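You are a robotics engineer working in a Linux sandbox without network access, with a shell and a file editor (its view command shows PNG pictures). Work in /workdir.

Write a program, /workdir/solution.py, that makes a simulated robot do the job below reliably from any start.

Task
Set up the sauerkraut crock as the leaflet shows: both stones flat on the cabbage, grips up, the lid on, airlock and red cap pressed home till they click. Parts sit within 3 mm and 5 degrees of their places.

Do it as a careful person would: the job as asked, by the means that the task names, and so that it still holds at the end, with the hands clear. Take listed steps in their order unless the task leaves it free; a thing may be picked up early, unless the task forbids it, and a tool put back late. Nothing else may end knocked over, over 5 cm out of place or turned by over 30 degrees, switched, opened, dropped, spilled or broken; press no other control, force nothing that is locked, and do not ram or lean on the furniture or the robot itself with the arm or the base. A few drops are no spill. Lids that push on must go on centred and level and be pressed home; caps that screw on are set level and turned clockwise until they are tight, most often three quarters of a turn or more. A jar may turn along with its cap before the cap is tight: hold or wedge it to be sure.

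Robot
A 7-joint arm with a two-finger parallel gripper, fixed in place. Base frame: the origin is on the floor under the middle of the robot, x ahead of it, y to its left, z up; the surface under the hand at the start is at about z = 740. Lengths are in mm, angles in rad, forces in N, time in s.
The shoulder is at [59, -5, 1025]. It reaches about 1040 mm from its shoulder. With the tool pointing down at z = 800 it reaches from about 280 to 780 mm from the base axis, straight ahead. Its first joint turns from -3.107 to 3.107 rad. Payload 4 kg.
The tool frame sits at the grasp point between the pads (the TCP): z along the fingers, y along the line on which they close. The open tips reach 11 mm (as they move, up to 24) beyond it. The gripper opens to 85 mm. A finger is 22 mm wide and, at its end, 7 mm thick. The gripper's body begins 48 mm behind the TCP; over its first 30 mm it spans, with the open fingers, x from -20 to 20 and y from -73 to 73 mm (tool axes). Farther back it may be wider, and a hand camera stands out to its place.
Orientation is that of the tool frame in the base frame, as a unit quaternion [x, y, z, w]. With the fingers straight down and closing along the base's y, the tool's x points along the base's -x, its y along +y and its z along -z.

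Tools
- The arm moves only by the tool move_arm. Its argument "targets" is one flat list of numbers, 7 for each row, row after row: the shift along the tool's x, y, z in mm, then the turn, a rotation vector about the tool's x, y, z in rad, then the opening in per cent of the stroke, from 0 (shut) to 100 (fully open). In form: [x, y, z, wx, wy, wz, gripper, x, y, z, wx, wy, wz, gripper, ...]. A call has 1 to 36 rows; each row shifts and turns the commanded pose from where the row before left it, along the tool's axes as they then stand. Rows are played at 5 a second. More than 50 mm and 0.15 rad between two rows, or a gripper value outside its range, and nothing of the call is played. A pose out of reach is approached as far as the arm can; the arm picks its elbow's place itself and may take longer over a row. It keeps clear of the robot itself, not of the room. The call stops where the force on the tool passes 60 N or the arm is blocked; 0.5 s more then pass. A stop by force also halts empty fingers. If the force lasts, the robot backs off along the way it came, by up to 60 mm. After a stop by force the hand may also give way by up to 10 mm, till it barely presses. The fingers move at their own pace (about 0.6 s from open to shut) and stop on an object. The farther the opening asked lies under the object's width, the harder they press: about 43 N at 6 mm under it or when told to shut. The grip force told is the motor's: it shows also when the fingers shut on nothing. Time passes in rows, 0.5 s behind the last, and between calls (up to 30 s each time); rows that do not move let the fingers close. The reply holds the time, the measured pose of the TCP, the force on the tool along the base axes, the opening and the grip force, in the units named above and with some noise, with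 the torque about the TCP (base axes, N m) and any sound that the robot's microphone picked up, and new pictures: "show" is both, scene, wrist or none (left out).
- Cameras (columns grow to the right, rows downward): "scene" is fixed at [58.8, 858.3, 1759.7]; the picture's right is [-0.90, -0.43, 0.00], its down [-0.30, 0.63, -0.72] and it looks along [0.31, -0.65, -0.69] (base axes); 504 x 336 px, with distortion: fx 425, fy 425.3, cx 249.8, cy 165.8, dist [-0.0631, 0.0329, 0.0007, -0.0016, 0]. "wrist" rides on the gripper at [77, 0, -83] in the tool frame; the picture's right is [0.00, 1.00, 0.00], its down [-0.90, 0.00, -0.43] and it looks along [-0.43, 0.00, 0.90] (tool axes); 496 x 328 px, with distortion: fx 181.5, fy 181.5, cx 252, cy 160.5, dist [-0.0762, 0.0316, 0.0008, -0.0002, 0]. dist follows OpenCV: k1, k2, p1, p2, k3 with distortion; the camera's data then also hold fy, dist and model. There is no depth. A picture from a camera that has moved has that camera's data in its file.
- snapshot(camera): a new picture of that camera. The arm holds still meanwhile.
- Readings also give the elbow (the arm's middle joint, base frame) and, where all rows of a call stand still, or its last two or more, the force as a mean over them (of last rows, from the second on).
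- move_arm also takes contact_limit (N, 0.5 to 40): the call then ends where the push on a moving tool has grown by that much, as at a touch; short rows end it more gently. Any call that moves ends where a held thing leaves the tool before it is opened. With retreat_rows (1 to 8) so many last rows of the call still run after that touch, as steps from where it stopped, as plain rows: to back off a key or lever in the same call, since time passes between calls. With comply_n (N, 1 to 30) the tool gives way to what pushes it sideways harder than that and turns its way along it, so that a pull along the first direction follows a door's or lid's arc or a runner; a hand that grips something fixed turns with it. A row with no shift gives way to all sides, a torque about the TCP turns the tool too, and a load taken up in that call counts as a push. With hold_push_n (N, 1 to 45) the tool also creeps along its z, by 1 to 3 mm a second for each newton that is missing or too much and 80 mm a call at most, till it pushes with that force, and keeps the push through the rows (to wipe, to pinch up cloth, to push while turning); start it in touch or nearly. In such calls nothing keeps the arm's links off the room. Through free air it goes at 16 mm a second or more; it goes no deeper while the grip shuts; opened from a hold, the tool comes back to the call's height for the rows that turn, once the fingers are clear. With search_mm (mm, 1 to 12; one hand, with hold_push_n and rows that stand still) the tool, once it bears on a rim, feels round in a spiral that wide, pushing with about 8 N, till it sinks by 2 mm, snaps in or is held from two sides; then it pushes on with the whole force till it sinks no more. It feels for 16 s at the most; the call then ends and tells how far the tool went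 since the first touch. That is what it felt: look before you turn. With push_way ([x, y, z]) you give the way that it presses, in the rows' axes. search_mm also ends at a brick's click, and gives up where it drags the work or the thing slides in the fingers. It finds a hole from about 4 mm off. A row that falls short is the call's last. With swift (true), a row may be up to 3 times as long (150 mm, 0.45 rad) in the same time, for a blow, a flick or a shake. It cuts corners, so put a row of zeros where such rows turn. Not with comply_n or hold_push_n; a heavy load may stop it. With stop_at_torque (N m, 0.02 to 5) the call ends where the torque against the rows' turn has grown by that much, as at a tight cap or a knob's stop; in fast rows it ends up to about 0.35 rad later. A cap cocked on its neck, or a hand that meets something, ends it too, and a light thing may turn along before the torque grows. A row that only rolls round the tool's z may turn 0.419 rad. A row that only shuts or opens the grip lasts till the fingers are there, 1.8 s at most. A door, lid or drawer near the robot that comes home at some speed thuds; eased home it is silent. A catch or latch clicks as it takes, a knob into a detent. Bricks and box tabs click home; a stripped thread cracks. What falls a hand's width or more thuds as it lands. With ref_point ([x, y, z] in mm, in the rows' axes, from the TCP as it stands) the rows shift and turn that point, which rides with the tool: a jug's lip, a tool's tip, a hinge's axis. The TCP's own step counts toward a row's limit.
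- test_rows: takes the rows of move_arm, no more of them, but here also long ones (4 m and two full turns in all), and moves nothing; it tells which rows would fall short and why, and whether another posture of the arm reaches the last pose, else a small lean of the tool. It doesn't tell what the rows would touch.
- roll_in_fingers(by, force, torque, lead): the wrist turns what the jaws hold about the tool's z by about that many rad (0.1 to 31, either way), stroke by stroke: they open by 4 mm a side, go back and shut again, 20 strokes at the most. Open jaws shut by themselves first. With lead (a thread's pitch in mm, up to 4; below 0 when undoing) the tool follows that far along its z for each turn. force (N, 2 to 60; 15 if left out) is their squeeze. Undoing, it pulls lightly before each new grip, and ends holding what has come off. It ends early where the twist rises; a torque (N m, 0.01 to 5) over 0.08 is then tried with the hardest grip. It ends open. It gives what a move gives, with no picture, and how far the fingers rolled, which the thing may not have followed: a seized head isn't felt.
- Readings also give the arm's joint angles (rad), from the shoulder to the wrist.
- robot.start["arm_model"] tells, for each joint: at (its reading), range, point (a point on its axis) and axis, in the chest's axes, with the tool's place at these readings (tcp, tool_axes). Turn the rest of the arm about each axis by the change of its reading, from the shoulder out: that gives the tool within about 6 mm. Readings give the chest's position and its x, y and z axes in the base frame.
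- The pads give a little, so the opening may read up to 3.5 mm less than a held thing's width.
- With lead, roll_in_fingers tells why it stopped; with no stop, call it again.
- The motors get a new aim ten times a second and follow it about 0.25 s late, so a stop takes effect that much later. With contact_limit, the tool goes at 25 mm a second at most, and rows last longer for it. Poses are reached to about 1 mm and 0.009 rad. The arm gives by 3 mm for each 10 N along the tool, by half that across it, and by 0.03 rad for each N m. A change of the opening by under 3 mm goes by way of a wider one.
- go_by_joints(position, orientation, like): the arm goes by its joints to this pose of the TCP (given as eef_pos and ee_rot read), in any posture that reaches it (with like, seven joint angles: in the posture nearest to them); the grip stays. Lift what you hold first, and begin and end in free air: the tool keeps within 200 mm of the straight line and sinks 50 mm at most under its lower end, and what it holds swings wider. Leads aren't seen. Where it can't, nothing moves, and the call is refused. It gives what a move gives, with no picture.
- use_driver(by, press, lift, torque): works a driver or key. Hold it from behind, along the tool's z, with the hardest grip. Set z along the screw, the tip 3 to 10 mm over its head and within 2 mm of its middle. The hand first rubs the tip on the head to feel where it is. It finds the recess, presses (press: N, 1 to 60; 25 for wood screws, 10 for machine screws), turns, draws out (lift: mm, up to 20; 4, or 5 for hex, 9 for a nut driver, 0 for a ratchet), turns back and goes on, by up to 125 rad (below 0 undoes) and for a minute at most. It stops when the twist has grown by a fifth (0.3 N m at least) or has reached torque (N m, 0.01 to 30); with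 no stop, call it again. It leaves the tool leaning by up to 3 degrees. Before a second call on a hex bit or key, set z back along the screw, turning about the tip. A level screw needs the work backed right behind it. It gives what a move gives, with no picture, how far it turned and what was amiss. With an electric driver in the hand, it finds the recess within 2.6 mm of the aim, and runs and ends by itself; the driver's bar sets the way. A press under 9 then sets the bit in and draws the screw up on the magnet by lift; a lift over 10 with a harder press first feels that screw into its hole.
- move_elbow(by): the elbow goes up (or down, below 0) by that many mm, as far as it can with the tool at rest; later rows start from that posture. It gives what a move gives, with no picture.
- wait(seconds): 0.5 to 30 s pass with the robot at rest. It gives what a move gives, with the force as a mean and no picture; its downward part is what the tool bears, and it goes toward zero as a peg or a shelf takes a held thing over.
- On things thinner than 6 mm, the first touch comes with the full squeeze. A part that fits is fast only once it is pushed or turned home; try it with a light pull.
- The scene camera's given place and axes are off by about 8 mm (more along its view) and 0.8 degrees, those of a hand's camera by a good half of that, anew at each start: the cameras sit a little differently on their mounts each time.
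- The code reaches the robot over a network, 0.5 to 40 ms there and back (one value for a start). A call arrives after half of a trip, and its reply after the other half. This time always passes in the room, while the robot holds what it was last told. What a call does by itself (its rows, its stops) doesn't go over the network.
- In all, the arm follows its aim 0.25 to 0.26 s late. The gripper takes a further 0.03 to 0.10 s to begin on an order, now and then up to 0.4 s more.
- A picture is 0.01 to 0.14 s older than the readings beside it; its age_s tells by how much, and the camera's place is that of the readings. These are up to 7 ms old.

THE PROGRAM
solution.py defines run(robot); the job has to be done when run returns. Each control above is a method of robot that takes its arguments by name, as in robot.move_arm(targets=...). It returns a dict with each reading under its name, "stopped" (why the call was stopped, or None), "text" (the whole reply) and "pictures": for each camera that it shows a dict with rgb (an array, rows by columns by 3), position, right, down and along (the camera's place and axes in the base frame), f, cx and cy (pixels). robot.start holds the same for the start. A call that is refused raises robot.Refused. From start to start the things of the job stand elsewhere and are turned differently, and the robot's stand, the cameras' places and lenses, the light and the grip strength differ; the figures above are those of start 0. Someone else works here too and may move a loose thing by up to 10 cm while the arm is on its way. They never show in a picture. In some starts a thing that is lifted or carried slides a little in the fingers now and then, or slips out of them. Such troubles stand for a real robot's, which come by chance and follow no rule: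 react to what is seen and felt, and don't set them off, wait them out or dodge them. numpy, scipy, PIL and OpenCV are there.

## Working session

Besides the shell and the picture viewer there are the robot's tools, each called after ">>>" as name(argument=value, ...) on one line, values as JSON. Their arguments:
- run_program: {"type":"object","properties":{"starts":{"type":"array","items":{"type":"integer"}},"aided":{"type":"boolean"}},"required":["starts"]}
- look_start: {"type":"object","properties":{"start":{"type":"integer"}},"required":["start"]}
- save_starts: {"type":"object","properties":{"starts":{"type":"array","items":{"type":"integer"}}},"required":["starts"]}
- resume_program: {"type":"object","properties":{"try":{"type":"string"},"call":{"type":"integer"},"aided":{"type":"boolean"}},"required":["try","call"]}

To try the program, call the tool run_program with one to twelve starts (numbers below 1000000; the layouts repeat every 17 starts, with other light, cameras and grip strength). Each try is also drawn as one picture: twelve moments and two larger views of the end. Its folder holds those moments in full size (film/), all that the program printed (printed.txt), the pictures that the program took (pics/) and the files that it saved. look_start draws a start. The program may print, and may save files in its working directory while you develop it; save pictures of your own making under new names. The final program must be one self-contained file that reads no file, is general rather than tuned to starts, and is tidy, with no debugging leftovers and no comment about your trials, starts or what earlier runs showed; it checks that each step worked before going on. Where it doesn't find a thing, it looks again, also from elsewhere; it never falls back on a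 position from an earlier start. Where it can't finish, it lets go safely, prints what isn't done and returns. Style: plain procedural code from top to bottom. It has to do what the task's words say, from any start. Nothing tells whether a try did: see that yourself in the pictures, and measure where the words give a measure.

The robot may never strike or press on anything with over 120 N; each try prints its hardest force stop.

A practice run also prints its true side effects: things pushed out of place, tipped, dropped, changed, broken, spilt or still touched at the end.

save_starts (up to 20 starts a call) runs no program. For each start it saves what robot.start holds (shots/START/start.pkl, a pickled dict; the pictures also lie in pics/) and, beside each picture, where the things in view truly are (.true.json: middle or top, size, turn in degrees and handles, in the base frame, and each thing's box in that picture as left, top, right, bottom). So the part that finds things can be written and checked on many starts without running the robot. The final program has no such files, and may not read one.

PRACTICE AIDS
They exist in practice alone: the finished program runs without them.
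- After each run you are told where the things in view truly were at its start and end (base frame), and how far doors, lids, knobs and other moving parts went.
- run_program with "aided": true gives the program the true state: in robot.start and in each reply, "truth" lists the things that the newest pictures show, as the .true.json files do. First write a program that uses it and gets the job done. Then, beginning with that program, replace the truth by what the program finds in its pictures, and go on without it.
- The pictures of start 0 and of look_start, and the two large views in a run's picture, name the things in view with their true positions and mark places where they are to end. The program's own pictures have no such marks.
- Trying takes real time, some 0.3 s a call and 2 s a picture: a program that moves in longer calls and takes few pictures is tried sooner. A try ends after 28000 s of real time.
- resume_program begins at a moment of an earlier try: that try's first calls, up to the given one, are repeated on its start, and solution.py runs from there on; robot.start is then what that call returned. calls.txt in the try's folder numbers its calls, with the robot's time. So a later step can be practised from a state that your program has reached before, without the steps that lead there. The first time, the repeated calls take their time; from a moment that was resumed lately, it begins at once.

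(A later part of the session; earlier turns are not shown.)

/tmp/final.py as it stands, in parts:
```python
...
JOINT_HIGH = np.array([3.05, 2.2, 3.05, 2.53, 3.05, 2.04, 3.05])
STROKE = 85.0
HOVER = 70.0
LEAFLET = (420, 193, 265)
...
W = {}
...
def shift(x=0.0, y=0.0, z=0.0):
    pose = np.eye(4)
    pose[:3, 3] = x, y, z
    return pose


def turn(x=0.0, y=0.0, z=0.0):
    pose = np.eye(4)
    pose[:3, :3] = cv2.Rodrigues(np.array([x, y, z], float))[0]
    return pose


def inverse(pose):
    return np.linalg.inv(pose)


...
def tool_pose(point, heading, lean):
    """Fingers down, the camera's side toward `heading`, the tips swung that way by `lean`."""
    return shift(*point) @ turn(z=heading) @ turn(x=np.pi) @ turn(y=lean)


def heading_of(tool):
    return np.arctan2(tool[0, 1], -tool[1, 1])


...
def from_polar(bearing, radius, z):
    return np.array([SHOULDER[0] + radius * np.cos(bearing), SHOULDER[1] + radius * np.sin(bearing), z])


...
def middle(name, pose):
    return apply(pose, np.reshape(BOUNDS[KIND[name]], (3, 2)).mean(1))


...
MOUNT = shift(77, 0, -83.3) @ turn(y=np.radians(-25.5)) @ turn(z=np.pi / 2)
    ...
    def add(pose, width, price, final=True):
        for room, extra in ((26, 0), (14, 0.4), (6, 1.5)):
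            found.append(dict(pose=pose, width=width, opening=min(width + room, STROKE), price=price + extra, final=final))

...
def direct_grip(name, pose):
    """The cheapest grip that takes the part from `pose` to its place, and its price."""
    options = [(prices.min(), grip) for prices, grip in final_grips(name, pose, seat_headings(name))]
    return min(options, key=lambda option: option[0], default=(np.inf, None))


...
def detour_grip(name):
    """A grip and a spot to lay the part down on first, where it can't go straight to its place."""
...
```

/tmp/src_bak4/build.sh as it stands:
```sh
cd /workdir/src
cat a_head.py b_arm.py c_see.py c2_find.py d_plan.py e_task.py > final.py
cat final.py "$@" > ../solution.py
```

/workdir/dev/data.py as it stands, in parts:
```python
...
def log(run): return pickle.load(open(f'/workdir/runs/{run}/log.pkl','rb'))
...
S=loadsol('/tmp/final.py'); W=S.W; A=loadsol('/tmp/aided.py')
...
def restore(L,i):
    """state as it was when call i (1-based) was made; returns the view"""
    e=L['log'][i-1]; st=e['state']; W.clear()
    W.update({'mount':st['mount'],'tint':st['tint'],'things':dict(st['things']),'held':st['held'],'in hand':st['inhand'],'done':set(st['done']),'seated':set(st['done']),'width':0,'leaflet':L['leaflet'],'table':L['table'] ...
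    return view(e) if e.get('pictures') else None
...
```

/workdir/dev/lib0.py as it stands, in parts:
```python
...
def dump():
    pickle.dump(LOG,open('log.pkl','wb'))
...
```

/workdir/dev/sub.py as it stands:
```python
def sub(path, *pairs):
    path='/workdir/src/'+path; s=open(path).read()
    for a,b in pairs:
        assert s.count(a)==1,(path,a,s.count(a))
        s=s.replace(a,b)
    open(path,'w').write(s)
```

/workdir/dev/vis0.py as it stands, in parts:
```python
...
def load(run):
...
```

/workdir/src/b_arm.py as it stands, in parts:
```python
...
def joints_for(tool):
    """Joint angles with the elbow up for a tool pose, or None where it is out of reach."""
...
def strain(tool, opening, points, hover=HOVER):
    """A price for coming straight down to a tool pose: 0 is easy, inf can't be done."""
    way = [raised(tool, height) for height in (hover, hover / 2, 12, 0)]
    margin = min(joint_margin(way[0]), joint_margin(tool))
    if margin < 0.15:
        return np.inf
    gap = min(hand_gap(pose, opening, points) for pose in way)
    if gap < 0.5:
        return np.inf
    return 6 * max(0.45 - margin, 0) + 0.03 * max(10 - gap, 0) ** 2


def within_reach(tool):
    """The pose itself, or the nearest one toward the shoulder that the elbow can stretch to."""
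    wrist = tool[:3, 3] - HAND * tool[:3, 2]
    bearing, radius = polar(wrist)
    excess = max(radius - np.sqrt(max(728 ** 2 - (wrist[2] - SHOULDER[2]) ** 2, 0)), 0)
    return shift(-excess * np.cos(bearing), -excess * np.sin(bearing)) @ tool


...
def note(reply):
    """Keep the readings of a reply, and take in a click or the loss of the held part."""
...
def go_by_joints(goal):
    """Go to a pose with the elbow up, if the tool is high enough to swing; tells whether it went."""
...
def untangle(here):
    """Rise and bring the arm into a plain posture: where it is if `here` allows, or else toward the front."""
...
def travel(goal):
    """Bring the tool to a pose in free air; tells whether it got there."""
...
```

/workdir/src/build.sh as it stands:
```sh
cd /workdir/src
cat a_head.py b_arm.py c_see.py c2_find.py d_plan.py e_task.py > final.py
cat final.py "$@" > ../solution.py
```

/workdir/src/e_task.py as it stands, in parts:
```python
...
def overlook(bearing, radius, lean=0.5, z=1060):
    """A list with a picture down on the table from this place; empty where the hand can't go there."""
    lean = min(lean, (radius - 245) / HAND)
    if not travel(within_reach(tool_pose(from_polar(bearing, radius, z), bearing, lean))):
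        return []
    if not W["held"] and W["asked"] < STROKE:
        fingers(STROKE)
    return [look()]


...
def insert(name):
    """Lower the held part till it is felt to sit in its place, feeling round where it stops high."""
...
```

View /workdir/runs/027_start81/film.png

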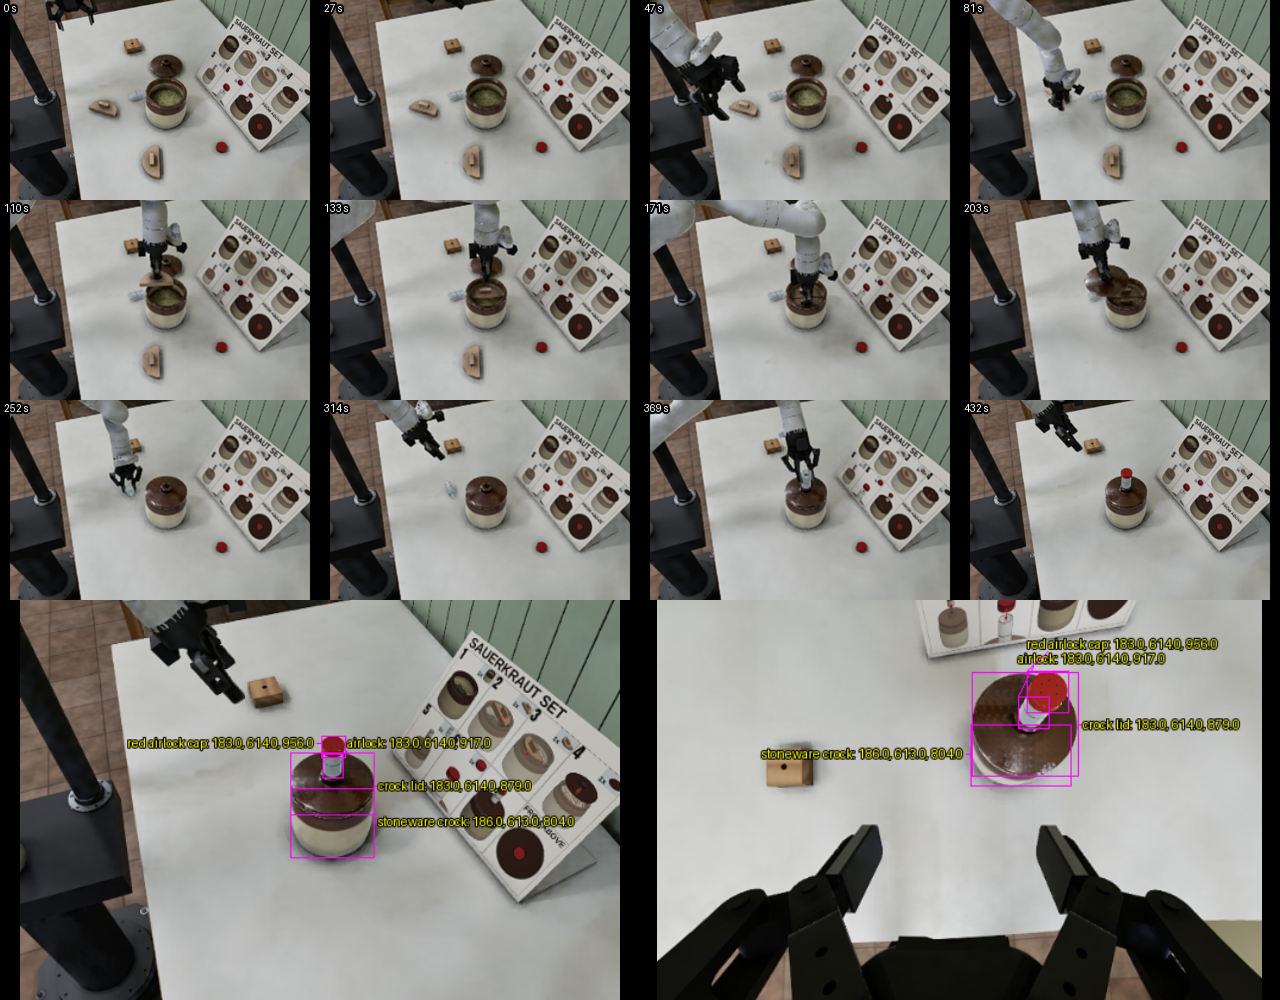

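```bash
cd /workdir/dev; cat > /tmp/j.py <<'E'
import os; os.environ['NOBUILD']='1'
import sys; sys.path.insert(0,'/workdir/dev')
from data import *
np.set_printoptions(precision=2)
L=log('027_start81')['log']
for i in list(range(128,158)):
    e=L[i-1]; T=S.shift(*e['eef_pos']); T[:3,:3]=S.Rotation.from_quat(e['ee_rot']).as_matrix()
    wr=T[:3,3]-S.HAND*T[:3,2]
    print(i,np.array(e['joint angles']),'elb',np.round(e['elbow']),'wrist',np.round(wr),'head %.2f'%S.heading_of(T),'z',T[:3,2], 'B' if e['stopped'] and 'block' in e['stopped'] else '')
print(L[131]['text']); print(L[142]['text'])
print(log('027_start81')['start'].keys()); print(log('027_start81')['start']['arm_model'])
E
python3 /tmp/j.py
```

```text
128 [ 1.85  0.84  0.12  1.58  0.22  0.78 -1.93] elb [ -18.  304. 1308.] wrist [ -47.  509. 1072.] head -0.00 z [ 0.24  0.   -0.97] 
129 [ 1.84  0.83  0.12  1.59  0.22  0.78 -1.93] elb [ -16.  305. 1307.] wrist [ -47.  509. 1072.] head -0.00 z [ 0.24  0.   -0.97] 
130 [ 1.84  0.72  0.11  1.54  0.21  0.94 -1.89] elb [ -12.  270. 1340.] wrist [ -48.  510. 1141.] head -0.00 z [ 0.24  0.   -0.97] 
131 [ 1.84  0.72  0.11  1.54  0.21  0.94 -1.89] elb [ -12.  270. 1340.] wrist [ -48.  510. 1140.] head -0.00 z [ 0.24  0.   -0.97] 
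132 [ 1.78  0.62  0.    1.46  0.27  1.12 -1.9 ] elb [  16.  242. 1367.] wrist [ -47.  507. 1213.] head -0.00 z [ 0.24  0.   -0.97] B
133 [ 1.69  0.52 -0.15  1.06  0.31  1.63 -1.82] elb [  40.  207. 1392.] wrist [ -45.  508. 1392.] head -0.00 z [ 0.24  0.   -0.97] 
134 [ 0.97  0.18 -0.04  1.55  0.01  1.1  -0.  ] elb [ 106.   62. 1439.] wrist [ 270.  326. 1385.] head 1.00 z [ 0.16  0.25 -0.95] 
135 [ 1.39  0.21 -0.26  2.    0.13  0.44 -0.12] elb [  81.   82. 1437.] wrist [  46.  334. 1252.] head 1.61 z [-0.03  0.48 -0.88] 
136 [ 1.39  0.21 -0.26  2.    0.13  0.45 -0.12] elb [  78.   82. 1437.] wrist [  46.  334. 1252.] head 1.62 z [-0.02  0.48 -0.88] 
137 [ 1.39  0.21 -0.26  2.    0.13  0.45 -0.12] elb [  78.   82. 1437.] wrist [  46.  334. 1252.] head 1.62 z [-0.02  0.48 -0.88] 
138 [ 1.39  0.21 -0.26  2.    0.13  0.45 -0.12] elb [  78.   82. 1437.] wrist [  46.  334. 1252.] head 1.62 z [-0.02  0.48 -0.88] 
139 [ 1.39  0.21 -0.26  2.    0.13  0.45 -0.12] elb [  78.   82. 1437.] wrist [  46.  334. 1252.] head 1.62 z [-0.02  0.48 -0.88] 
140 [ 1.42  0.29 -0.53  1.98  0.93  0.66 -1.41] elb [  87.  116. 1429.] wrist [ -33.  336. 1239.] head 1.16 z [ 0.21  0.5  -0.84] B
141 [ 1.29  0.16 -0.63  1.74  0.6   0.91 -1.02] elb [  86.   60. 1441.] wrist [ -33.  337. 1350.] head 1.17 z [ 0.21  0.5  -0.84] 
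142 [ 0.98  0.19 -0.01  1.55 -0.    1.1   0.01] elb [ 108.   64. 1438.] wrist [ 270.  327. 1386.] head 1.00 z [ 0.16  0.25 -0.96] 
143 [ 1.57  0.34 -0.26  1.49  0.72  1.31 -1.63] elb [  68.  139. 1424.] wrist [ -22.  431. 1344.] head 0.38 z [ 0.53  0.21 -0.82] B
144 [ 1.57  0.34 -0.26  1.47  0.71  1.33 -1.61] elb [  63.  137. 1420.] wrist [ -21.  430. 1355.] head 0.38 z [ 0.53  0.21 -0.82] 
145 [ 0.96  0.19 -0.04  1.55  0.02  1.1  -0.01] elb [ 110.   60. 1438.] wrist [ 268.  326. 1385.] head 1.00 z [ 0.16  0.25 -0.95] 
146 [ 1.56  0.33 -0.26  1.5   0.71  1.29 -1.61] elb [  66.  134. 1421.] wrist [ -19.  427. 1346.] head 0.39 z [ 0.52  0.22 -0.82] B
147 [ 1.56  0.33 -0.26  1.48  0.7   1.31 -1.59] elb [  70.  128. 1424.] wrist [ -19.  427. 1356.] head 0.39 z [ 0.52  0.22 -0.83] 
148 [ 0.97  0.18 -0.04  1.55  0.01  1.1  -0.01] elb [ 107.   62. 1439.] wrist [ 269.  326. 1386.] head 1.00 z [ 0.16  0.25 -0.95] 
149 [ 1.4   0.22 -0.26  1.99  0.13  0.45 -0.11] elb [  81.   88. 1432.] wrist [  46.  340. 1250.] head 1.62 z [-0.03  0.47 -0.88] 
150 [ 1.4   0.22 -0.25  2.    0.13  0.44 -0.12] elb [  81.   88. 1432.] wrist [  46.  338. 1250.] head 1.62 z [-0.03  0.48 -0.88] 
151 [ 1.4   0.22 -0.25  2.    0.13  0.44 -0.12] elb [  81.   88. 1432.] wrist [  46.  339. 1250.] head 1.62 z [-0.03  0.48 -0.88] 
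152 [ 1.4   0.22 -0.25  2.    0.13  0.44 -0.12] elb [  81.   88. 1432.] wrist [  46.  339. 1250.] head 1.62 z [-0.03  0.48 -0.88] 
153 [ 1.87  0.98 -0.33  1.36  0.94  1.45 -2.53] elb [ -35.  336. 1258.] wrist [-202.  508. 1054.] head 0.03 z [ 0.71  0.02 -0.71] 
154 [ 1.87  0.98 -0.33  1.36  0.94  1.45 -2.53] elb [ -35.  337. 1261.] wrist [-202.  508. 1055.] head 0.03 z [ 0.7   0.02 -0.71] 
155 [ 1.87  0.98 -0.33  1.36  0.94  1.45 -2.53] elb [ -35.  337. 1261.] wrist [-202.  508. 1055.] head 0.03 z [ 0.7   0.02 -0.71] 
156 [ 1.87  1.01 -0.32  1.36  0.94  1.44 -2.54] elb [ -39.  343. 1252.] wrist [-200.  511. 1040.] head 0.02 z [ 0.71  0.01 -0.71] 
157 [ 1.89  1.11 -0.29  1.35  0.95  1.37 -2.6 ] elb [ -52.  360. 1214.] wrist [-201.  512.  985.] head 0.01 z [ 0.71  0.01 -0.71] 
time_s: 258.9
eef_pos: [28.3, 508.4, 912.5]
ee_rot: [0.993, -0.001, 0.122, -0.002]
wrist_force: [-0.1, 0.2, 0.7]
moment: [0.0, -0.02, 0.0]
opening: 50.7
grip_force: 0.0
joint angles: [1.777, 0.62, 0.002, 1.463, 0.265, 1.121, -1.899]
elbow: [16.4, 241.7, 1366.7]
joints allow a turn about the tool's z of: [0.0, -5.585]
chest position: [-0.0, 0.1, 1024.7]
chest axes: [[1.0, 0.0, 0.0], [0.0, 1.0, 0.0], [0.0, 0.0, 1.0]]
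stops so far: 1
stopped in row 8: the arm was blocked (arm near the robot's body); the commanded pose is now the measured one
time_s: 290.5
eef_pos: [141.7, 495.8, 1089.7]
ee_rot: [0.938, 0.179, 0.293, -0.056]
wrist_force: [0.2, 0.0, -1.1]
moment: [0.03, 0.02, -0.03]
opening: 57.0
grip_force: 0.1
joint angles: [1.571, 0.342, -0.262, 1.492, 0.716, 1.306, -1.628]
elbow: [68.3, 139.2, 1424.0]
joints allow a turn about the tool's z of: [0.349, -4.887]
chest position: [-0.0, 0.1, 1024.7]
chest axes: [[1.0, 0.0, 0.0], [0.0, 1.0, 0.0], [0.0, 0.0, 1.0]]
stops so far: 3
stopped in row 18: the arm was blocked (arm near the robot's body); the commanded pose is now the measured one
dict_keys(['stopped', 'text', 'time_s', 'eef_pos', 'ee_rot', 'wrist_force', 'moment', 'opening', 'grip_force', 'joint angles', 'elbow', 'chest position', 'chest axes', 'truth', 'pictures', 'arm_model'])
{'at': [1.67133, 0.17575, -0.09198, 1.56242, 0.01641, 1.40394, 1.37689], 'range': [[-3.05433, 3.05433], [-2.19911, 2.19911], [-3.05433, 3.05433], [0.03491, 2.53073], [-3.05433, 3.05433], [-2.04204, 2.04204], [-3.05433, 3.05433]], 'point': [[60.0, 0.0, -128.4], [65.3, 0.5, 0.0], [68.0, 37.8, 207.1], [58.0, 73.2, 414.4], [12.2, 273.6, 379.9], [-8.1, 376.1, 362.3], [-8.3, 376.1, 194.9]], 'axis': [[0.0, 0.0, 1.0], [-0.9949, -0.1004, 0.0], [0.0176, -0.1739, -0.9846], [-0.9816, -0.19, 0.0161], [0.19, -0.9677, 0.1659], [-0.9813, -0.1927, -0.0001], [0.0, -0.0001, 1.0]], 'slides': [False, False, False, False, False, False, False], 'tcp': [-8.3, 376.1, 52.8], 'tool_axes': [[-1.0, 0.0, 0.0], [0.0, 1.0, 0.0001], [0.0, 0.0001, -1.0]]}
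```

```bash
cd /workdir; ls runs/027_start81/film; python3 - <<'E'
import pickle,glob,cv2,numpy as np
ims=[]
for d in ['027_start81','027_start98','027_start115','027_start96','027_start90','027_start93']:
    st=pickle.load(open(f'runs/{d}/log.pkl','rb'))['start']; p=st['pictures']['scene']
    print(d,p['position'],p['along'])
    ims.append(cv2.resize(p['rgb'][...,::-1],(504,336)))
cv2.imwrite('viz/a.png',np.vstack([np.hstack(ims[:3]),np.hstack(ims[3:])]))
E
```

```text
00_0s.png
01_27s.png
02_47s.png
03_81s.png
04_110s.png
05_133s.png
06_171s.png
07_203s.png
08_252s.png
09_314s.png
10_369s.png
11_432s.png
027_start81 [ 747.8  383.7 1533.8] [-0.6181  0.2226 -0.7539]
027_start98 [ 779.3  239.6 1926.9] [-0.4508  0.2693 -0.851 ]
027_start115 [ 780.5  407.2 1503.7] [-0.6967  0.1938 -0.6907]
027_start96 [-338.8  527.6 1426.5] [ 0.7986 -0.1522 -0.5823]
027_start90 [ 105.9  506.9 1422.1] [ 0.5499 -0.5491 -0.6294]
027_start93 [ 873.5 -135.5 1440.6] [-0.3881  0.6488 -0.6545]
```

View /workdir/viz/a.png

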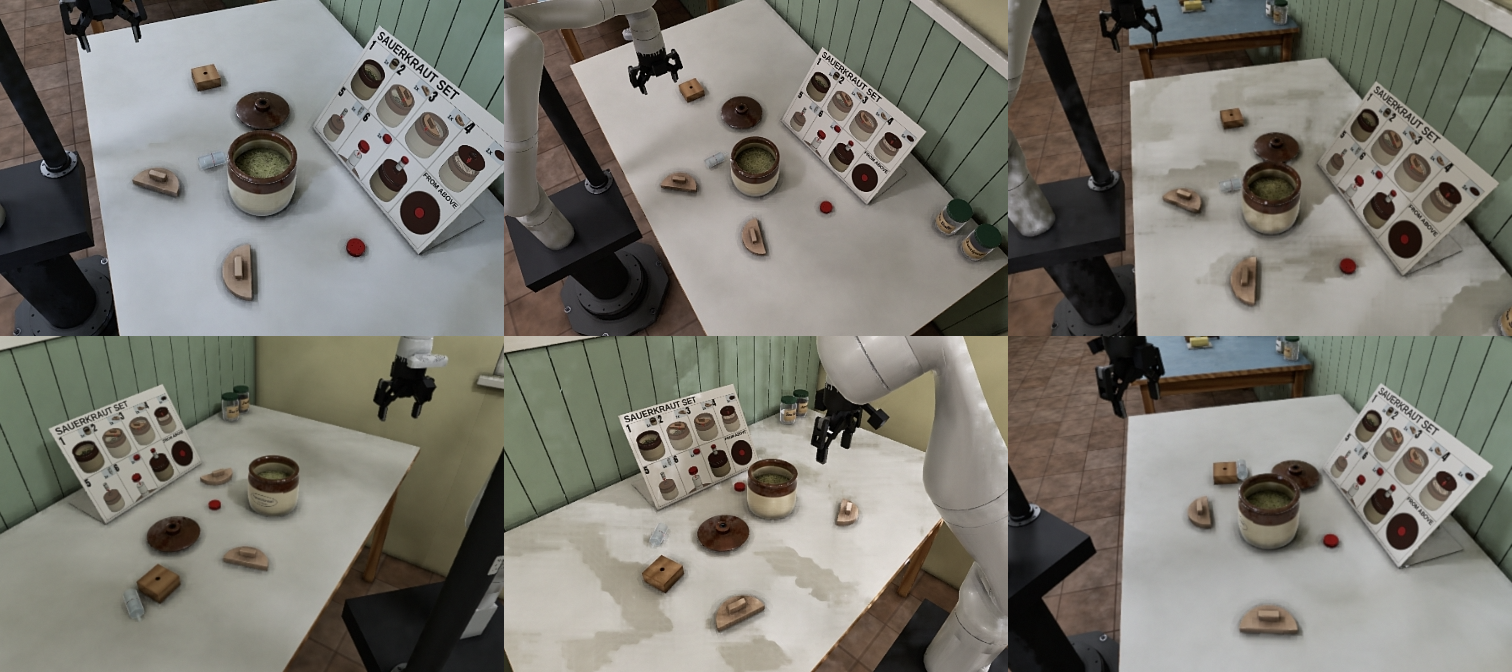

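```bash
cd /workdir; cat > src/shim_probe.py <<'E'

import pickle
np.set_printoptions(precision=2, suppress=True, linewidth=200)
def run(robot):
    W.update({"robot": robot, "things": {}, "leaflet": np.zeros((0, 3)), "held": None, "seated": set(), "asked": STROKE, "tint": np.ones(3), "mount": MOUNT, "bearing": 0})
    note(robot.start); W["aim"] = W["tool"]
    untangle(False)
    out = []
    for eye, target in (((330, 420, 1250), (-90, 200, 1300)), ((60, 640, 1250), (-90, 200, 1300)), ((330, 420, 1450), (-90, 200, 1450)), ((150, 560, 1480), (-90, 200, 1450)), ((380, 280, 1200), (-90, 200, 1150))):
        z = np.subtract(target, eye); z = z / np.linalg.norm(z)
        done = False
        for roll in (0, np.pi / 2, -np.pi / 2, np.pi):
            x = np.cross((0, 0, 1), z); x /= np.linalg.norm(x)
            C = np.eye(4); C[:3, :3] = np.column_stack([-x, np.cross(z, -x), z]); C[:3, 3] = eye
            T = C @ turn(z=roll) @ inverse(MOUNT)
            try:
                r = note(robot.go_by_joints(position=T[:3, 3].tolist(), orientation=Rotation.from_matrix(T[:3, :3]).as_quat().tolist()))
                W['aim'] = W['tool']
                r = robot.move_arm(targets=[0] * 6 + [100], show='both'); out.append(r); print(eye, roll, r['eef_pos'], r['stopped']); break
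            except robot.Refused as e:
                print(eye, roll, str(e)[:80])
    pickle.dump(out, open('views.pkl', 'wb'))
E
sh src/build.sh shim_probe.py
```

```text
(no output)
```

>>> run_program(starts=[5])

```text
start 5: the program ran to its end; ended at 19 s after 21 calls; force stops 0; side effects: none; picture: runs/028_start5/film.png
truly, at the start (base frame, mm): stoneware crock middle [664.0, -126.0, 804.0], turned -6.0 degrees; weighting stone middle [457.0, 213.0, 758.0], turned -105.0 degrees; weighting stone middle [463.0, -259.0, 758.0], turned 115.0 degrees; crock lid middle [668.0, 69.0, 758.0], turned -1.0 degrees; airlock middle [776.0, 217.0, 756.0], turned -142.0 degrees; red airlock cap middle [800.0, -117.0, 746.0], turned 145.0 degrees
truly, at the end (base frame, mm): stoneware crock middle [664.0, -126.0, 804.0], turned -6.0 degrees; weighting stone middle [457.0, 213.0, 758.0], turned -105.0 degrees; weighting stone middle [463.0, -259.0, 758.0], turned 115.0 degrees; crock lid middle [668.0, 69.0, 758.0], turned -1.0 degrees; airlock middle [776.0, 217.0, 756.0], turned -142.0 degrees
(330, 420, 1250) 0 it found no way there; nothing moved
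(330, 420, 1250) 1.5707963267948966 it found no way there; nothing moved
(330, 420, 1250) -1.5707963267948966 it found no way there; nothing moved
(330, 420, 1250) 3.141592653589793 it found no way there; nothing moved
(60, 640, 1250) 0 it found no way there; nothing moved
(60, 640, 1250) 1.5707963267948966 it found no way there; nothing moved
(60, 640, 1250) -1.5707963267948966 it found no way there; nothing moved
(60, 640, 1250) 3.141592653589793 it found no way there; nothing moved
(330, 420, 1450) 0 it found no way there; nothing moved
(330, 420, 1450) 1.5707963267948966 it found no way there; nothing moved
(330, 420, 1450) -1.5707963267948966 it found no way there; nothing moved
(330, 420, 1450) 3.141592653589793 it found no way there; nothing moved
(150, 560, 1480) 0 it found no way there; nothing moved
(150, 560, 1480) 1.5707963267948966 it found no way there; nothing moved
(150, 560, 1480) -1.5707963267948966 it found no way there; nothing moved
(150, 560, 1480) 3.141592653589793 it found no way there; nothing moved
(380, 280, 1200) 0 it found no way there; nothing moved
(380, 280, 1200) 1.5707963267948966 [279.1, 228.8, 1188.4] None
```

```bash
cd /workdir; cat > /tmp/m.py <<'E'
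import pickle,glob,cv2,numpy as np,sys
sys.path.insert(0,'dev')
def proj(p,P):
    L=(np.array(P,float)-p['position'])@np.column_stack([p['right'],p['down'],p['along']])
    return L[:,:2]/L[:,2:]*p['f']+[p['cx'],p['cy']],L[:,2]
out=[]
for f in glob.glob('runs/*/log.pkl')+glob.glob('shots/*/start.pkl'):
    try: L=pickle.load(open(f,'rb'))
    except Exception: continue
    st=L.get('start',L) if isinstance(L,dict) else None
    if not st or 'pictures' not in st or 'scene' not in st['pictures']: continue
    p=st['pictures']['scene']
    zs=np.arange(800,1700,20); u,d=proj(p,[(-90,200,z) for z in zs])
    ok=(d>50)&(u>0).all(1)&(u<[504,336]).all(1)
    if ok.any(): out.append((zs[ok].max(),zs[ok].min(),f,p))
out.sort(key=lambda o:-o[0])
seen=set(); ims=[]
for a,b,f,p in out:
    k=tuple(np.round(p['position']))
    if k in seen: continue
    seen.add(k); print(a,b,f,p['position'])
    if len(ims)<6:
        im=np.ascontiguousarray(p['rgb'][...,::-1]); im=cv2.resize(im,(504,336))
        for z in range(800,1700,100):
            u,d=proj(p,[(-90,200,z)]); 
            if d[0]>0: cv2.circle(im,tuple(np.int32(u[0].clip(-999,999))),2,(0,255,0),-1)
        ims.append(im)
    if len(seen)>10: break
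r=pickle.load(open('runs/028_start5/views.pkl','rb'))[0]
w=cv2.resize(r['pictures']['wrist']['rgb'][...,::-1],(504,336))
ims[5]=w
cv2.imwrite('viz/a.png',np.vstack([np.hstack(ims[:3]),np.hstack(ims[3:6])]))
E
python3 /tmp/m.py
```

```text
1680 800 runs/015_start11/log.pkl [-681.3  799.7 2063.8]
1480 1420 runs/015_start1/log.pkl [ -19.2  503.1 1905.5]
1460 800 runs/022_start51/log.pkl [-246.4  840.7 1615. ]
1400 1060 runs/025_start84/log.pkl [-196.2  644.  1544.8]
1360 800 runs/027_start98/log.pkl [ 779.3  239.6 1926.9]
1340 1040 runs/025_start86/log.pkl [-172.   707.2 1619.9]
1320 1000 runs/018_start26/log.pkl [ -40.5  680.1 1822.6]
1300 800 runs/015_start0/log.pkl [  58.8  858.3 1759.7]
1240 1020 runs/015_start5/log.pkl [ 123.   578.6 1878.1]
1220 800 runs/027_start115/log.pkl [ 780.5  407.2 1503.7]
1200 800 runs/016_start16/log.pkl [ 425.9 -759.5 1517.5]
```

View /workdir/viz/a.png

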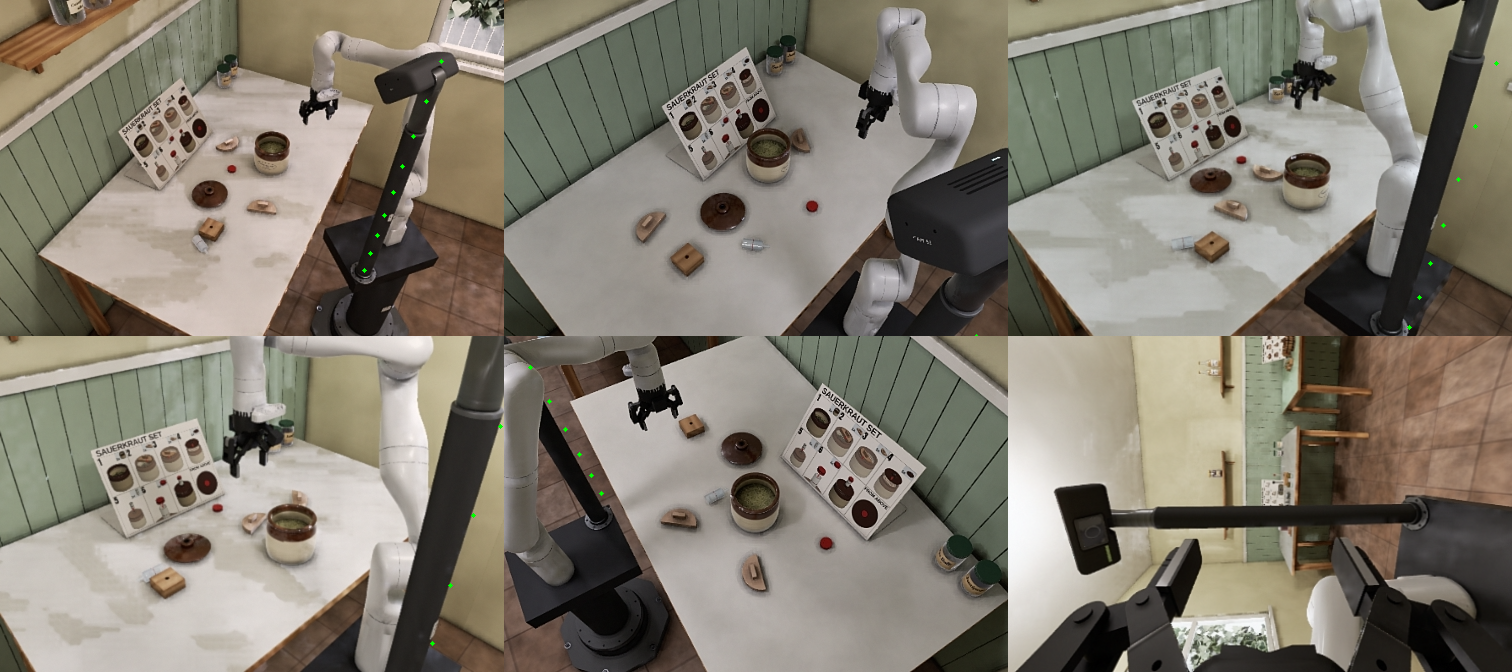

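```bash
cd /workdir; cat > /tmp/m2.py <<'E'
import os; os.environ['NOBUILD']='1'
import sys; sys.path.insert(0,'/workdir/dev')
from data import *
from scipy.optimize import least_squares
def ray(p,u):
    K=np.array([[p['f'],0,p['cx']],[0,p.get('fy',p['f']),p['cy']],[0,0,1]]); h,w=p['rgb'].shape[:2]
    x,y=cv2.undistortPoints(np.float64([[[u[0]*w/504,u[1]*h/336]]]),K,np.array(p.get('dist',np.zeros(5)),float))[0,0]
    d=x*np.array(p['right'])+y*np.array(p['down'])+np.array(p['along']); return np.array(p['position']),d/np.linalg.norm(d)
sc=lambda r:log(r)['start']['pictures']['scene']
wr=pickle.load(open('/workdir/runs/028_start5/views.pkl','rb'))[0]['pictures']['wrist']
R=[ray(sc('015_start11'),u) for u in((364,272),(414,130))]+[ray(sc('022_start51'),u) for u in((403,325),(460,60))]+[ray(sc('025_start84'),u) for u in((410,334),(478,74))]+[ray(sc('027_start98'),u) for u in((92,183),(44,79))]+[ray(wr,u) for u in((152,182),(397,178))]
def res(m): return [ (d[0]*(m[1]-o[1])-d[1]*(m[0]-o[0]))/np.hypot(*d[:2]) for o,d in R]
s=least_squares(res,[-90,200]); print(s.x,np.array(res(s.x)))
for u in ((152,182),(100,184),(100,148),(112,233),(50,152),(75,238)):
    o,d=ray(wr,u); t=np.linalg.norm(s.x-o[:2])/np.hypot(*d[:2]); print(u,o+t*d)
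m=s.x
def segd(a,b):
    a=np.array(a[:2]);b=np.array(b[:2]); t=np.clip((m-a)@(b-a)/((b-a)@(b-a)),0,1); return np.linalg.norm(a+t*(b-a)-m)
for run in ['027_start81','027_start98','027_start115','022_start64','025_start79','022_start62']:
  L=log(run)['log']; out=[]
  for i,e in enumerate(L,1):
    T=S.shift(*e['eef_pos']); T[:3,:3]=S.Rotation.from_quat(e['ee_rot']).as_matrix()
    w=T[:3,3]-S.HAND*T[:3,2]; B=e['stopped'] and 'block' in e['stopped']
    nom=segd((60,0),w); act=min(segd((60,0),e['elbow']),segd(e['elbow'],w))
    if nom<125 or B: out.append('%d:%s nom %.0f act %.0f j3 %.2f'%(i,'B' if B else '',nom,act,e['joint angles'][2]))
  print(run,' | '.join(out[::1 if run=='027_start81' else 3]))
E
python3 /tmp/m2.py
```

```text
[-64.2 165.3] [ -1.6  -6.8  24.4 -16.7   3.3  -4.2 -20.9  13.6  -1.1   2.9]
(152, 182) [ -63.9  164.2 1403. ]
(100, 184) [ -62.9  160.3 1523.8]
(100, 148) [ -77.5  243.7 1524.4]
(112, 233) [ -21.3   58.2 1481.8]
(50, 152) [ -76.6  233.9 1633.3]
(75, 238) [ -17.3   51.3 1557.2]
027_start81 1: nom 93 act 101 j3 -0.09 | 2: nom 93 act 101 j3 -0.09 | 7: nom 31 act 72 j3 -1.58 | 8: nom 32 act 73 j3 -1.58 | 9: nom 72 act 165 j3 -1.05 | 10: nom 72 act 165 j3 -1.05 | 11: nom 72 act 165 j3 -1.05 | 38: nom 99 act 151 j3 -0.41 | 39: nom 99 act 151 j3 -0.41 | 40: nom 98 act 149 j3 -0.39 | 41: nom 99 act 141 j3 -0.32 | 42: nom 99 act 141 j3 -0.32 | 43: nom 99 act 141 j3 -0.32 | 44: nom 99 act 154 j3 -0.43 | 90: nom 95 act 130 j3 -0.55 | 91: nom 95 act 129 j3 -0.55 | 92: nom 95 act 130 j3 -0.55 | 93: nom 95 act 130 j3 -0.52 | 94: nom 95 act 130 j3 -0.52 | 95: nom 95 act 131 j3 -0.52 | 96: nom 95 act 129 j3 -0.54 | 118: nom 113 act 127 j3 -0.09 | 119: nom 113 act 127 j3 -0.09 | 120: nom 84 act 74 j3 0.12 | 121: nom 85 act 74 j3 0.12 | 122: nom 84 act 74 j3 0.12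 | 123: nom 85 act 78 j3 0.11 | 124: nom 85 act 75 j3 0.12 | 125: nom 85 act 73 j3 0.12 | 126: nom 87 act 79 j3 0.11 | 127: nom 87 act 79 j3 0.12 | 128: nom 87 act 79 j3 0.12 | 129: nom 88 act 80 j3 0.12 | 130: nom 87 act 78 j3 0.11 | 131: nom 87 act 78 j3 0.11 | 132:B nom 88 act 93 j3 0.00 | 133: nom 88 act 108 j3 -0.15 | 135: nom 117 act 132 j3 -0.26 | 136: nom 117 act 131 j3 -0.26 | 137: nom 117 act 131 j3 -0.26 | 138: nom 117 act 131 j3 -0.26 | 139: nom 117 act 131 j3 -0.26 | 140:B nom 76 act 109 j3 -0.53 | 141: nom 76 act 96 j3 -0.63 | 143:B nom 91 act 119 j3 -0.26 | 144: nom 91 act 115 j3 -0.26 | 146:B nom 92 act 116 j3 -0.26 | 147: nom 92 act 118 j3 -0.26 | 149: nom 117 act 133 j3 -0.26 | 150: nom 117 act 133 j3 -0.25 | 151: nom 117 act 133 j3 -0.25 | 152: nom 117 act 133 j3 -0.25 | 153: nom 35 act 75 j3 -0.33 | 154: nom 35 act 74 j3 -0.33 | 155: nom 35 act 74 j3 -0.33 | 156: nom 36 act 73 j3 -0.32 | 157: nom 36 act 69 j3 -0.29 | 158: nom 36 act 70 j3 -0.29 | 159: nom 36 act 69 j3 -0.29 | 160: nom 36 act 73 j3 -0.33 | 162: nom 94 act 139 j3 -0.65 | 163: nom 94 act 141 j3 -0.65 | 164: nom 94 act 141 j3 -0.65 | 165: nom 101 act 147 j3 -0.68 | 166: nom 101 act 147 j3 -0.68 | 167: nom 101 act 147 j3 -0.68 | 168: nom 101 act 148 j3 -0.68 | 169: nom 102 act 150 j3 -0.68 | 170: nom 101 act 147 j3 -0.67 | 171: nom 101 act 149 j3 -0.66 | 172: nom 99 act 146 j3 -0.65 | 173: nom 99 act 146 j3 -0.65 | 174: nom 100 act 147 j3 -0.65 | 175: nom 100 act 145 j3 -0.65 | 176: nom 100 act 145 j3 -0.65
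027_start98 1: nom 74 act 115 j3 -0.39 | 7: nom 48 act 76 j3 -1.44 | 71: nom 95 act 144 j3 -0.89 | 74: nom 94 act 143 j3 -0.88 | 77: nom 95 act 144 j3 -0.87 | 103: nom 114 act 162 j3 -0.50 | 106: nom 114 act 162 j3 -0.50 | 109: nom 114 act 163 j3 -0.52 | 112: nom 116 act 171 j3 -1.00 | 115: nom 34 act 81 j3 -0.39 | 118: nom 34 act 79 j3 -0.38 | 121: nom 34 act 78 j3 -0.37 | 125: nom 95 act 147 j3 -0.76 | 128: nom 94 act 147 j3 -0.75 | 131: nom 95 act 147 j3 -0.73
027_start115 1: nom 16 act 120 j3 -1.45 | 5: nom 110 act 114 j3 -0.37 | 8: nom 3 act 71 j3 -1.82 | 11: nom 45 act 177 j3 -1.47 | 14: nom 111 act 205 j3 -1.46 | 32: nom 110 act 198 j3 -1.16 | 35: nom 110 act 194 j3 -1.03 | 74: nom 95 act 150 j3 -1.14 | 77: nom 95 act 152 j3 -1.11 | 80: nom 94 act 149 j3 -1.16 | 105: nom 114 act 180 j3 -0.80 | 108: nom 114 act 183 j3 -0.86 | 111: nom 117 act 198 j3 -1.42 | 114: nom 34 act 99 j3 -0.62 | 117: nom 34 act 97 j3 -0.58 | 121: nom 95 act 145 j3 -0.72 | 124: nom 94 act 145 j3 -0.72 | 127: nom 95 act 145 j3 -0.72 | 130: nom 94 act 141 j3 -0.70 | 170: nom 97 act 167 j3 -0.65 | 177: nom 101 act 168 j3 -0.62 | 180: nom 101 act 165 j3 -0.59 | 208: nom 109 act 137 j3 -0.97
022_start64 1: nom 91 act 113 j3 -0.18 | 4: nom 114 act 116 j3 -0.24 | 7: nom 48 act 178 j3 -1.44 | 10: nom 115 act 205 j3 -1.43 | 61: nom 95 act 152 j3 -1.12 | 64: nom 95 act 152 j3 -1.11 | 87: nom 114 act 180 j3 -0.79 | 90: nom 113 act 179 j3 -0.76 | 93: nom 114 act 180 j3 -0.81 | 96: nom 116 act 196 j3 -1.39 | 99: nom 34 act 97 j3 -0.59 | 102: nom 34 act 95 j3 -0.55 | 105: nom 34 act 98 j3 -0.59 | 109: nom 95 act 145 j3 -0.71 | 112: nom 95 act 145 j3 -0.69 | 115: nom 95 act 143 j3 -0.69 | 144: nom 113 act 155 j3 -1.18
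025_start79 1: nom 122 act 126 j3 -0.02 | 7: nom 94 act 99 j3 -0.35
022_start62 7: nom 112 act 115 j3 -0.27
```

```bash
cd /workdir; ls start0/pics; cat start0/pics/000_scene.json | head -40; ls shots | head -3; cat shots/$(ls shots | head -1)/pics/*scene*.true.json | tr -d ' \n' | cut -c1-1800; cd dev; cat stones.py; for r in 023 025 027; do python3 st3.py $r | tail -3; done
```

```text
000_scene.json
000_scene.png
000_wrist.json
000_wrist.png
{"position": [58.8, 858.3, 1759.7], "right": [-0.9021, -0.4315, 0.0], "down": [-0.2998, 0.6269, -0.7191], "along": [0.3103, -0.6487, -0.6949], "f": 425.0, "cx": 249.8, "cy": 165.8, "fy": 425.3, "dist": [-0.0631, 0.0329, 0.0007, -0.0016, 0], "model": "radial", "age_s": 0.086}0
1
10
{"time_s":0.0,"things":[{"name":"stonewarecrock","centre":[408.0,-87.0,804.0],"size":[152.0,152.0,128.0],"yaw":-78.0,"tilt":0,"foot_top_z":[740.0,868.0],"box":[254,130,302,189]},{"name":"weightingstone","centre":[527.0,129.0,758.0],"size":[117.0,57.0,36.0],"yaw":-166.0,"tilt":0,"foot_top_z":[740.0,776.0],"box":[194,196,231,217]},{"name":"weightingstone","centre":[584.0,-80.0,758.0],"size":[117.0,57.0,36.0],"yaw":14.0,"tilt":0,"foot_top_z":[740.0,776.0],"box":[214,149,247,165]},{"name":"crocklid","centre":[696.0,79.0,758.0],"size":[147.0,147.0,36.0],"yaw":-97.0,"tilt":0,"foot_top_z":[740.0,776.0],"box":[154,162,199,195]},{"name":"airlock","centre":[507.0,333.0,756.0],"size":[32.0,31.0,84.0],"yaw":151.0,"tilt":90,"foot_top_z":[740.0,771.0],"box":[169,249,197,270]},{"name":"redairlockcap","centre":[715.0,-89.0,746.0],"size":[38.0,38.0,13.0],"yaw":89.0,"tilt":0,"foot_top_z":[740.0,753.0],"box":[192,141,203,151]}]}
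# true offsets of the stones from the crock's axis in the last picture before the lid goes on
import os; os.environ['NOBUILD']='1'
from data import *
for r in sorted(glob.glob('/workdir/runs/%s_*/log.pkl'%sys.argv[1])):
    run=r.split('/')[-2]; out=None
    for e in log(run)['log']:
        T=e.get('truth') or []; c=[t for t in T if t['name']==A.TRUE['crock']]; s=[t for t in T if t['name']==A.TRUE['stone'] and t['centre'][2]>800]
        if c and len(s)==2 and e['state']['held'] not in S.MATE: out=[(np.round((A.true_pose('first stone',t)[:3,3]-c[0]['centre'])-(0,0,14),1).tolist(),t['yaw'],t['tilt']) for t in s]
    print(run,out)
start98 sec r626 crock [-0.1 -0.7] tool [ 0.4 -0.2] hand [-0.3 -0. ] total [-0.  -0.9] measured [ 0.1 -0.8] 
[-0.02 -0.29  0.08 -0.11 -0.07  0.04 -0.01 -0.36  0.04 -0.5   0.06 -0.14]
[0.36 0.49 0.55 0.57 0.57 0.5  0.75 0.8  0.72 0.73 0.61 0.56]
start98 sec r626 crock [-0.1 -0.7] tool [ 0.4 -0.2] hand [-0.3 -0. ] total [-0.  -0.9] measured [ 0.1 -0.8] 
[-0.06 -0.34  0.11 -0.04 -0.16  0.01 -0.11 -0.37 -0.06 -0.48  0.05 -0.1 ]
[0.36 0.48 0.5  0.49 0.56 0.46 0.72 0.74 0.67 0.62 0.48 0.54]
start98 sec r626 crock [-0.1 -0.7] tool [ 0.4 -0.2] hand [-0.3 -0. ] total [-0.  -0.9] measured [ 0.1 -0.8] 
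[-0.11 -0.41  0.2  -0.04 -0.02  0.09  0.07 -0.35  0.04 -0.57 -0.03 -0.21]
[0.35 0.58 0.5  0.38 0.39 0.52 0.5  0.9  0.7  0.63 0.47 0.51]
```

View /workdir/start0/pics/000_scene.png

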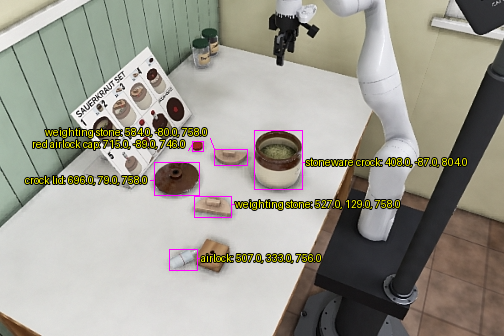

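```bash
cd /workdir; ls viz | head -50; python3 - <<'E'
import cv2
im=cv2.imread('runs/027_start81/film/11_432s.png'); print(im.shape)
E
grep -il leaflet dev/*.py | head
```

```text
005_start7.png
006_start9.png
a.png
all_scene_a.png
all_scene_b.png
b.png
c.png
(400, 640, 3)
dev/data.py
dev/ex3.py
dev/ex4.py
dev/lib0.py
dev/links.py
dev/mc2.py
dev/moved.py
dev/resume.py
dev/t1.py
dev/t3.py
```

```bash
cd /workdir; python3 - <<'E'
import cv2,numpy as np,pickle
p=pickle.load(open('runs/027_start81/log.pkl','rb'))['start']['pictures']['scene']['rgb'][...,::-1]
print(p.shape)
im=cv2.imread('runs/027_start81/film/11_432s.png')
src=np.float32([[452,32],[668,186],[522,300],[380,160]])
# the leaflet's corners in the film frame
a=cv2.resize(im[10:320,360:640],None,fx=3.6,fy=3.2,interpolation=cv2.INTER_CUBIC)
cv2.imwrite('viz/a.png',a)
E
```

```text
(336, 504, 3)
```

View /workdir/viz/a.png

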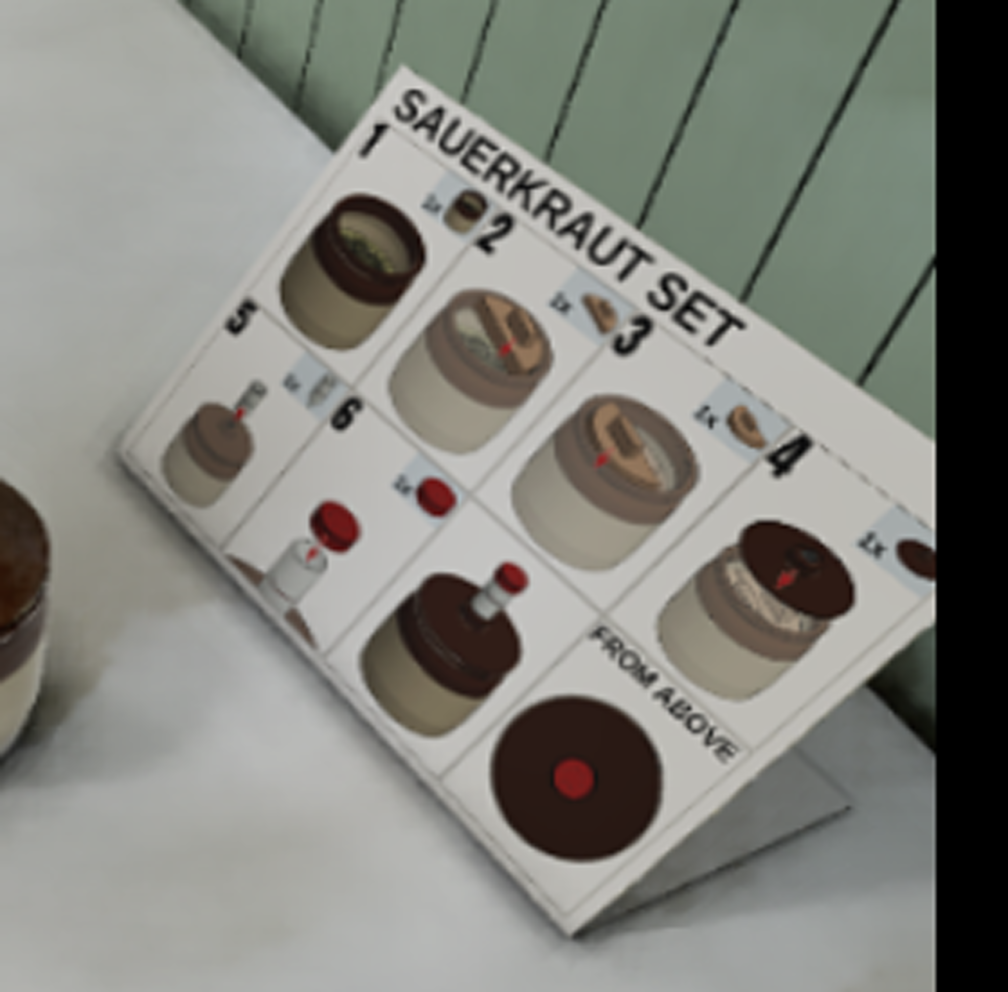

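```bash
cd /workdir/dev; python3 - <<'E'
from sub import sub
sub('a_head.py',
('''STROKE = 85.0
''','''# Beyond this angle of the first joint, the elbow has to swing round the robot's own mast.
MAST_SIDE = 1.55
STROKE = 85.0
'''))
sub('b_arm.py',
('''    return 6 * max(0.45 - margin, 0) + 0.03 * max(10 - gap, 0) ** 2
''','''    return 6 * max(0.45 - margin, 0) + 0.03 * max(10 - gap, 0) ** 2 + 3 * max(joints_for(tool)[0] - MAST_SIDE, 0)
'''))
sub('e_task.py',
('''    if not travel(within_reach(tool_pose(from_polar(bearing, radius, z), bearing, lean))):''',
'''    if not travel(within_reach(tool_pose(from_polar(min(bearing, MAST_SIDE), radius, z), bearing, lean))):'''))
E
cd ..; sh src/build.sh shim_log.py shim_check.py; cp src/final.py /tmp/final.py; cat > /tmp/p.py <<'E'
import os; os.environ['NOBUILD']='1'
import sys; sys.path.insert(0,'/workdir/dev')
from data import *
for run in ['027_start81','027_start98','027_start115','022_start64']:
    L=log(run); i=[k for k,e in enumerate(L['log'],1) if 'approach' in e['stack'] and 'lid' in e['state']['done']][0]
    restore(L,i); W['bearing']=1.5
    W["work area"]=S.ConvexHull([S.middle(n,p)[:2] for n,p in L['log'][30]['state']['things'].items()],qhull_options='QJ').equations
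    for ms in (9,1.55):
        S.MAST_SIDE=ms
        pr,g=S.direct_grip('airlock',W['things']['airlock']); p2,g2=S.detour_grip('airlock')
        f=lambda g:None if g is None else round(S.joints_for(g['like']@g['pose'])[0],2)
        print(run,ms,'direct %.2f'%pr,f(g),'detour %.2f'%p2,f(g2),S.middle('airlock',g2['detour']),round(S.joints_for(g2['detour']@g2['pose'])[0],2), f(S.direct_grip('airlock',g2['detour'])[1]))
E
python3 /tmp/p.py
```

```text
027_start81 9 direct inf None detour 0.68 1.56 [ 37.1 509.8 755.5] 1.64 2.05
027_start81 1.55 direct inf None detour 1.70 1.56 [ 37.1 509.8 755.5] 1.6 1.23
027_start98 9 direct inf None detour 0.70 1.55 [ 38.2 510.5 755.5] 1.63 2.05
027_start98 1.55 direct inf None detour 1.69 1.55 [ 38.2 510.5 755.5] 1.6 1.23
027_start115 9 direct inf None detour 0.68 1.56 [ 37.5 510.7 755.5] 1.63 2.05
027_start115 1.55 direct inf None detour 1.68 1.56 [ 37.5 510.7 755.5] 1.6 1.23
022_start64 9 direct inf None detour 0.68 1.56 [ 37.  509.8 755.5] 1.64 2.05
022_start64 1.55 direct inf None detour 1.70 1.56 [ 37.  509.8 755.5] 1.6 1.23
```

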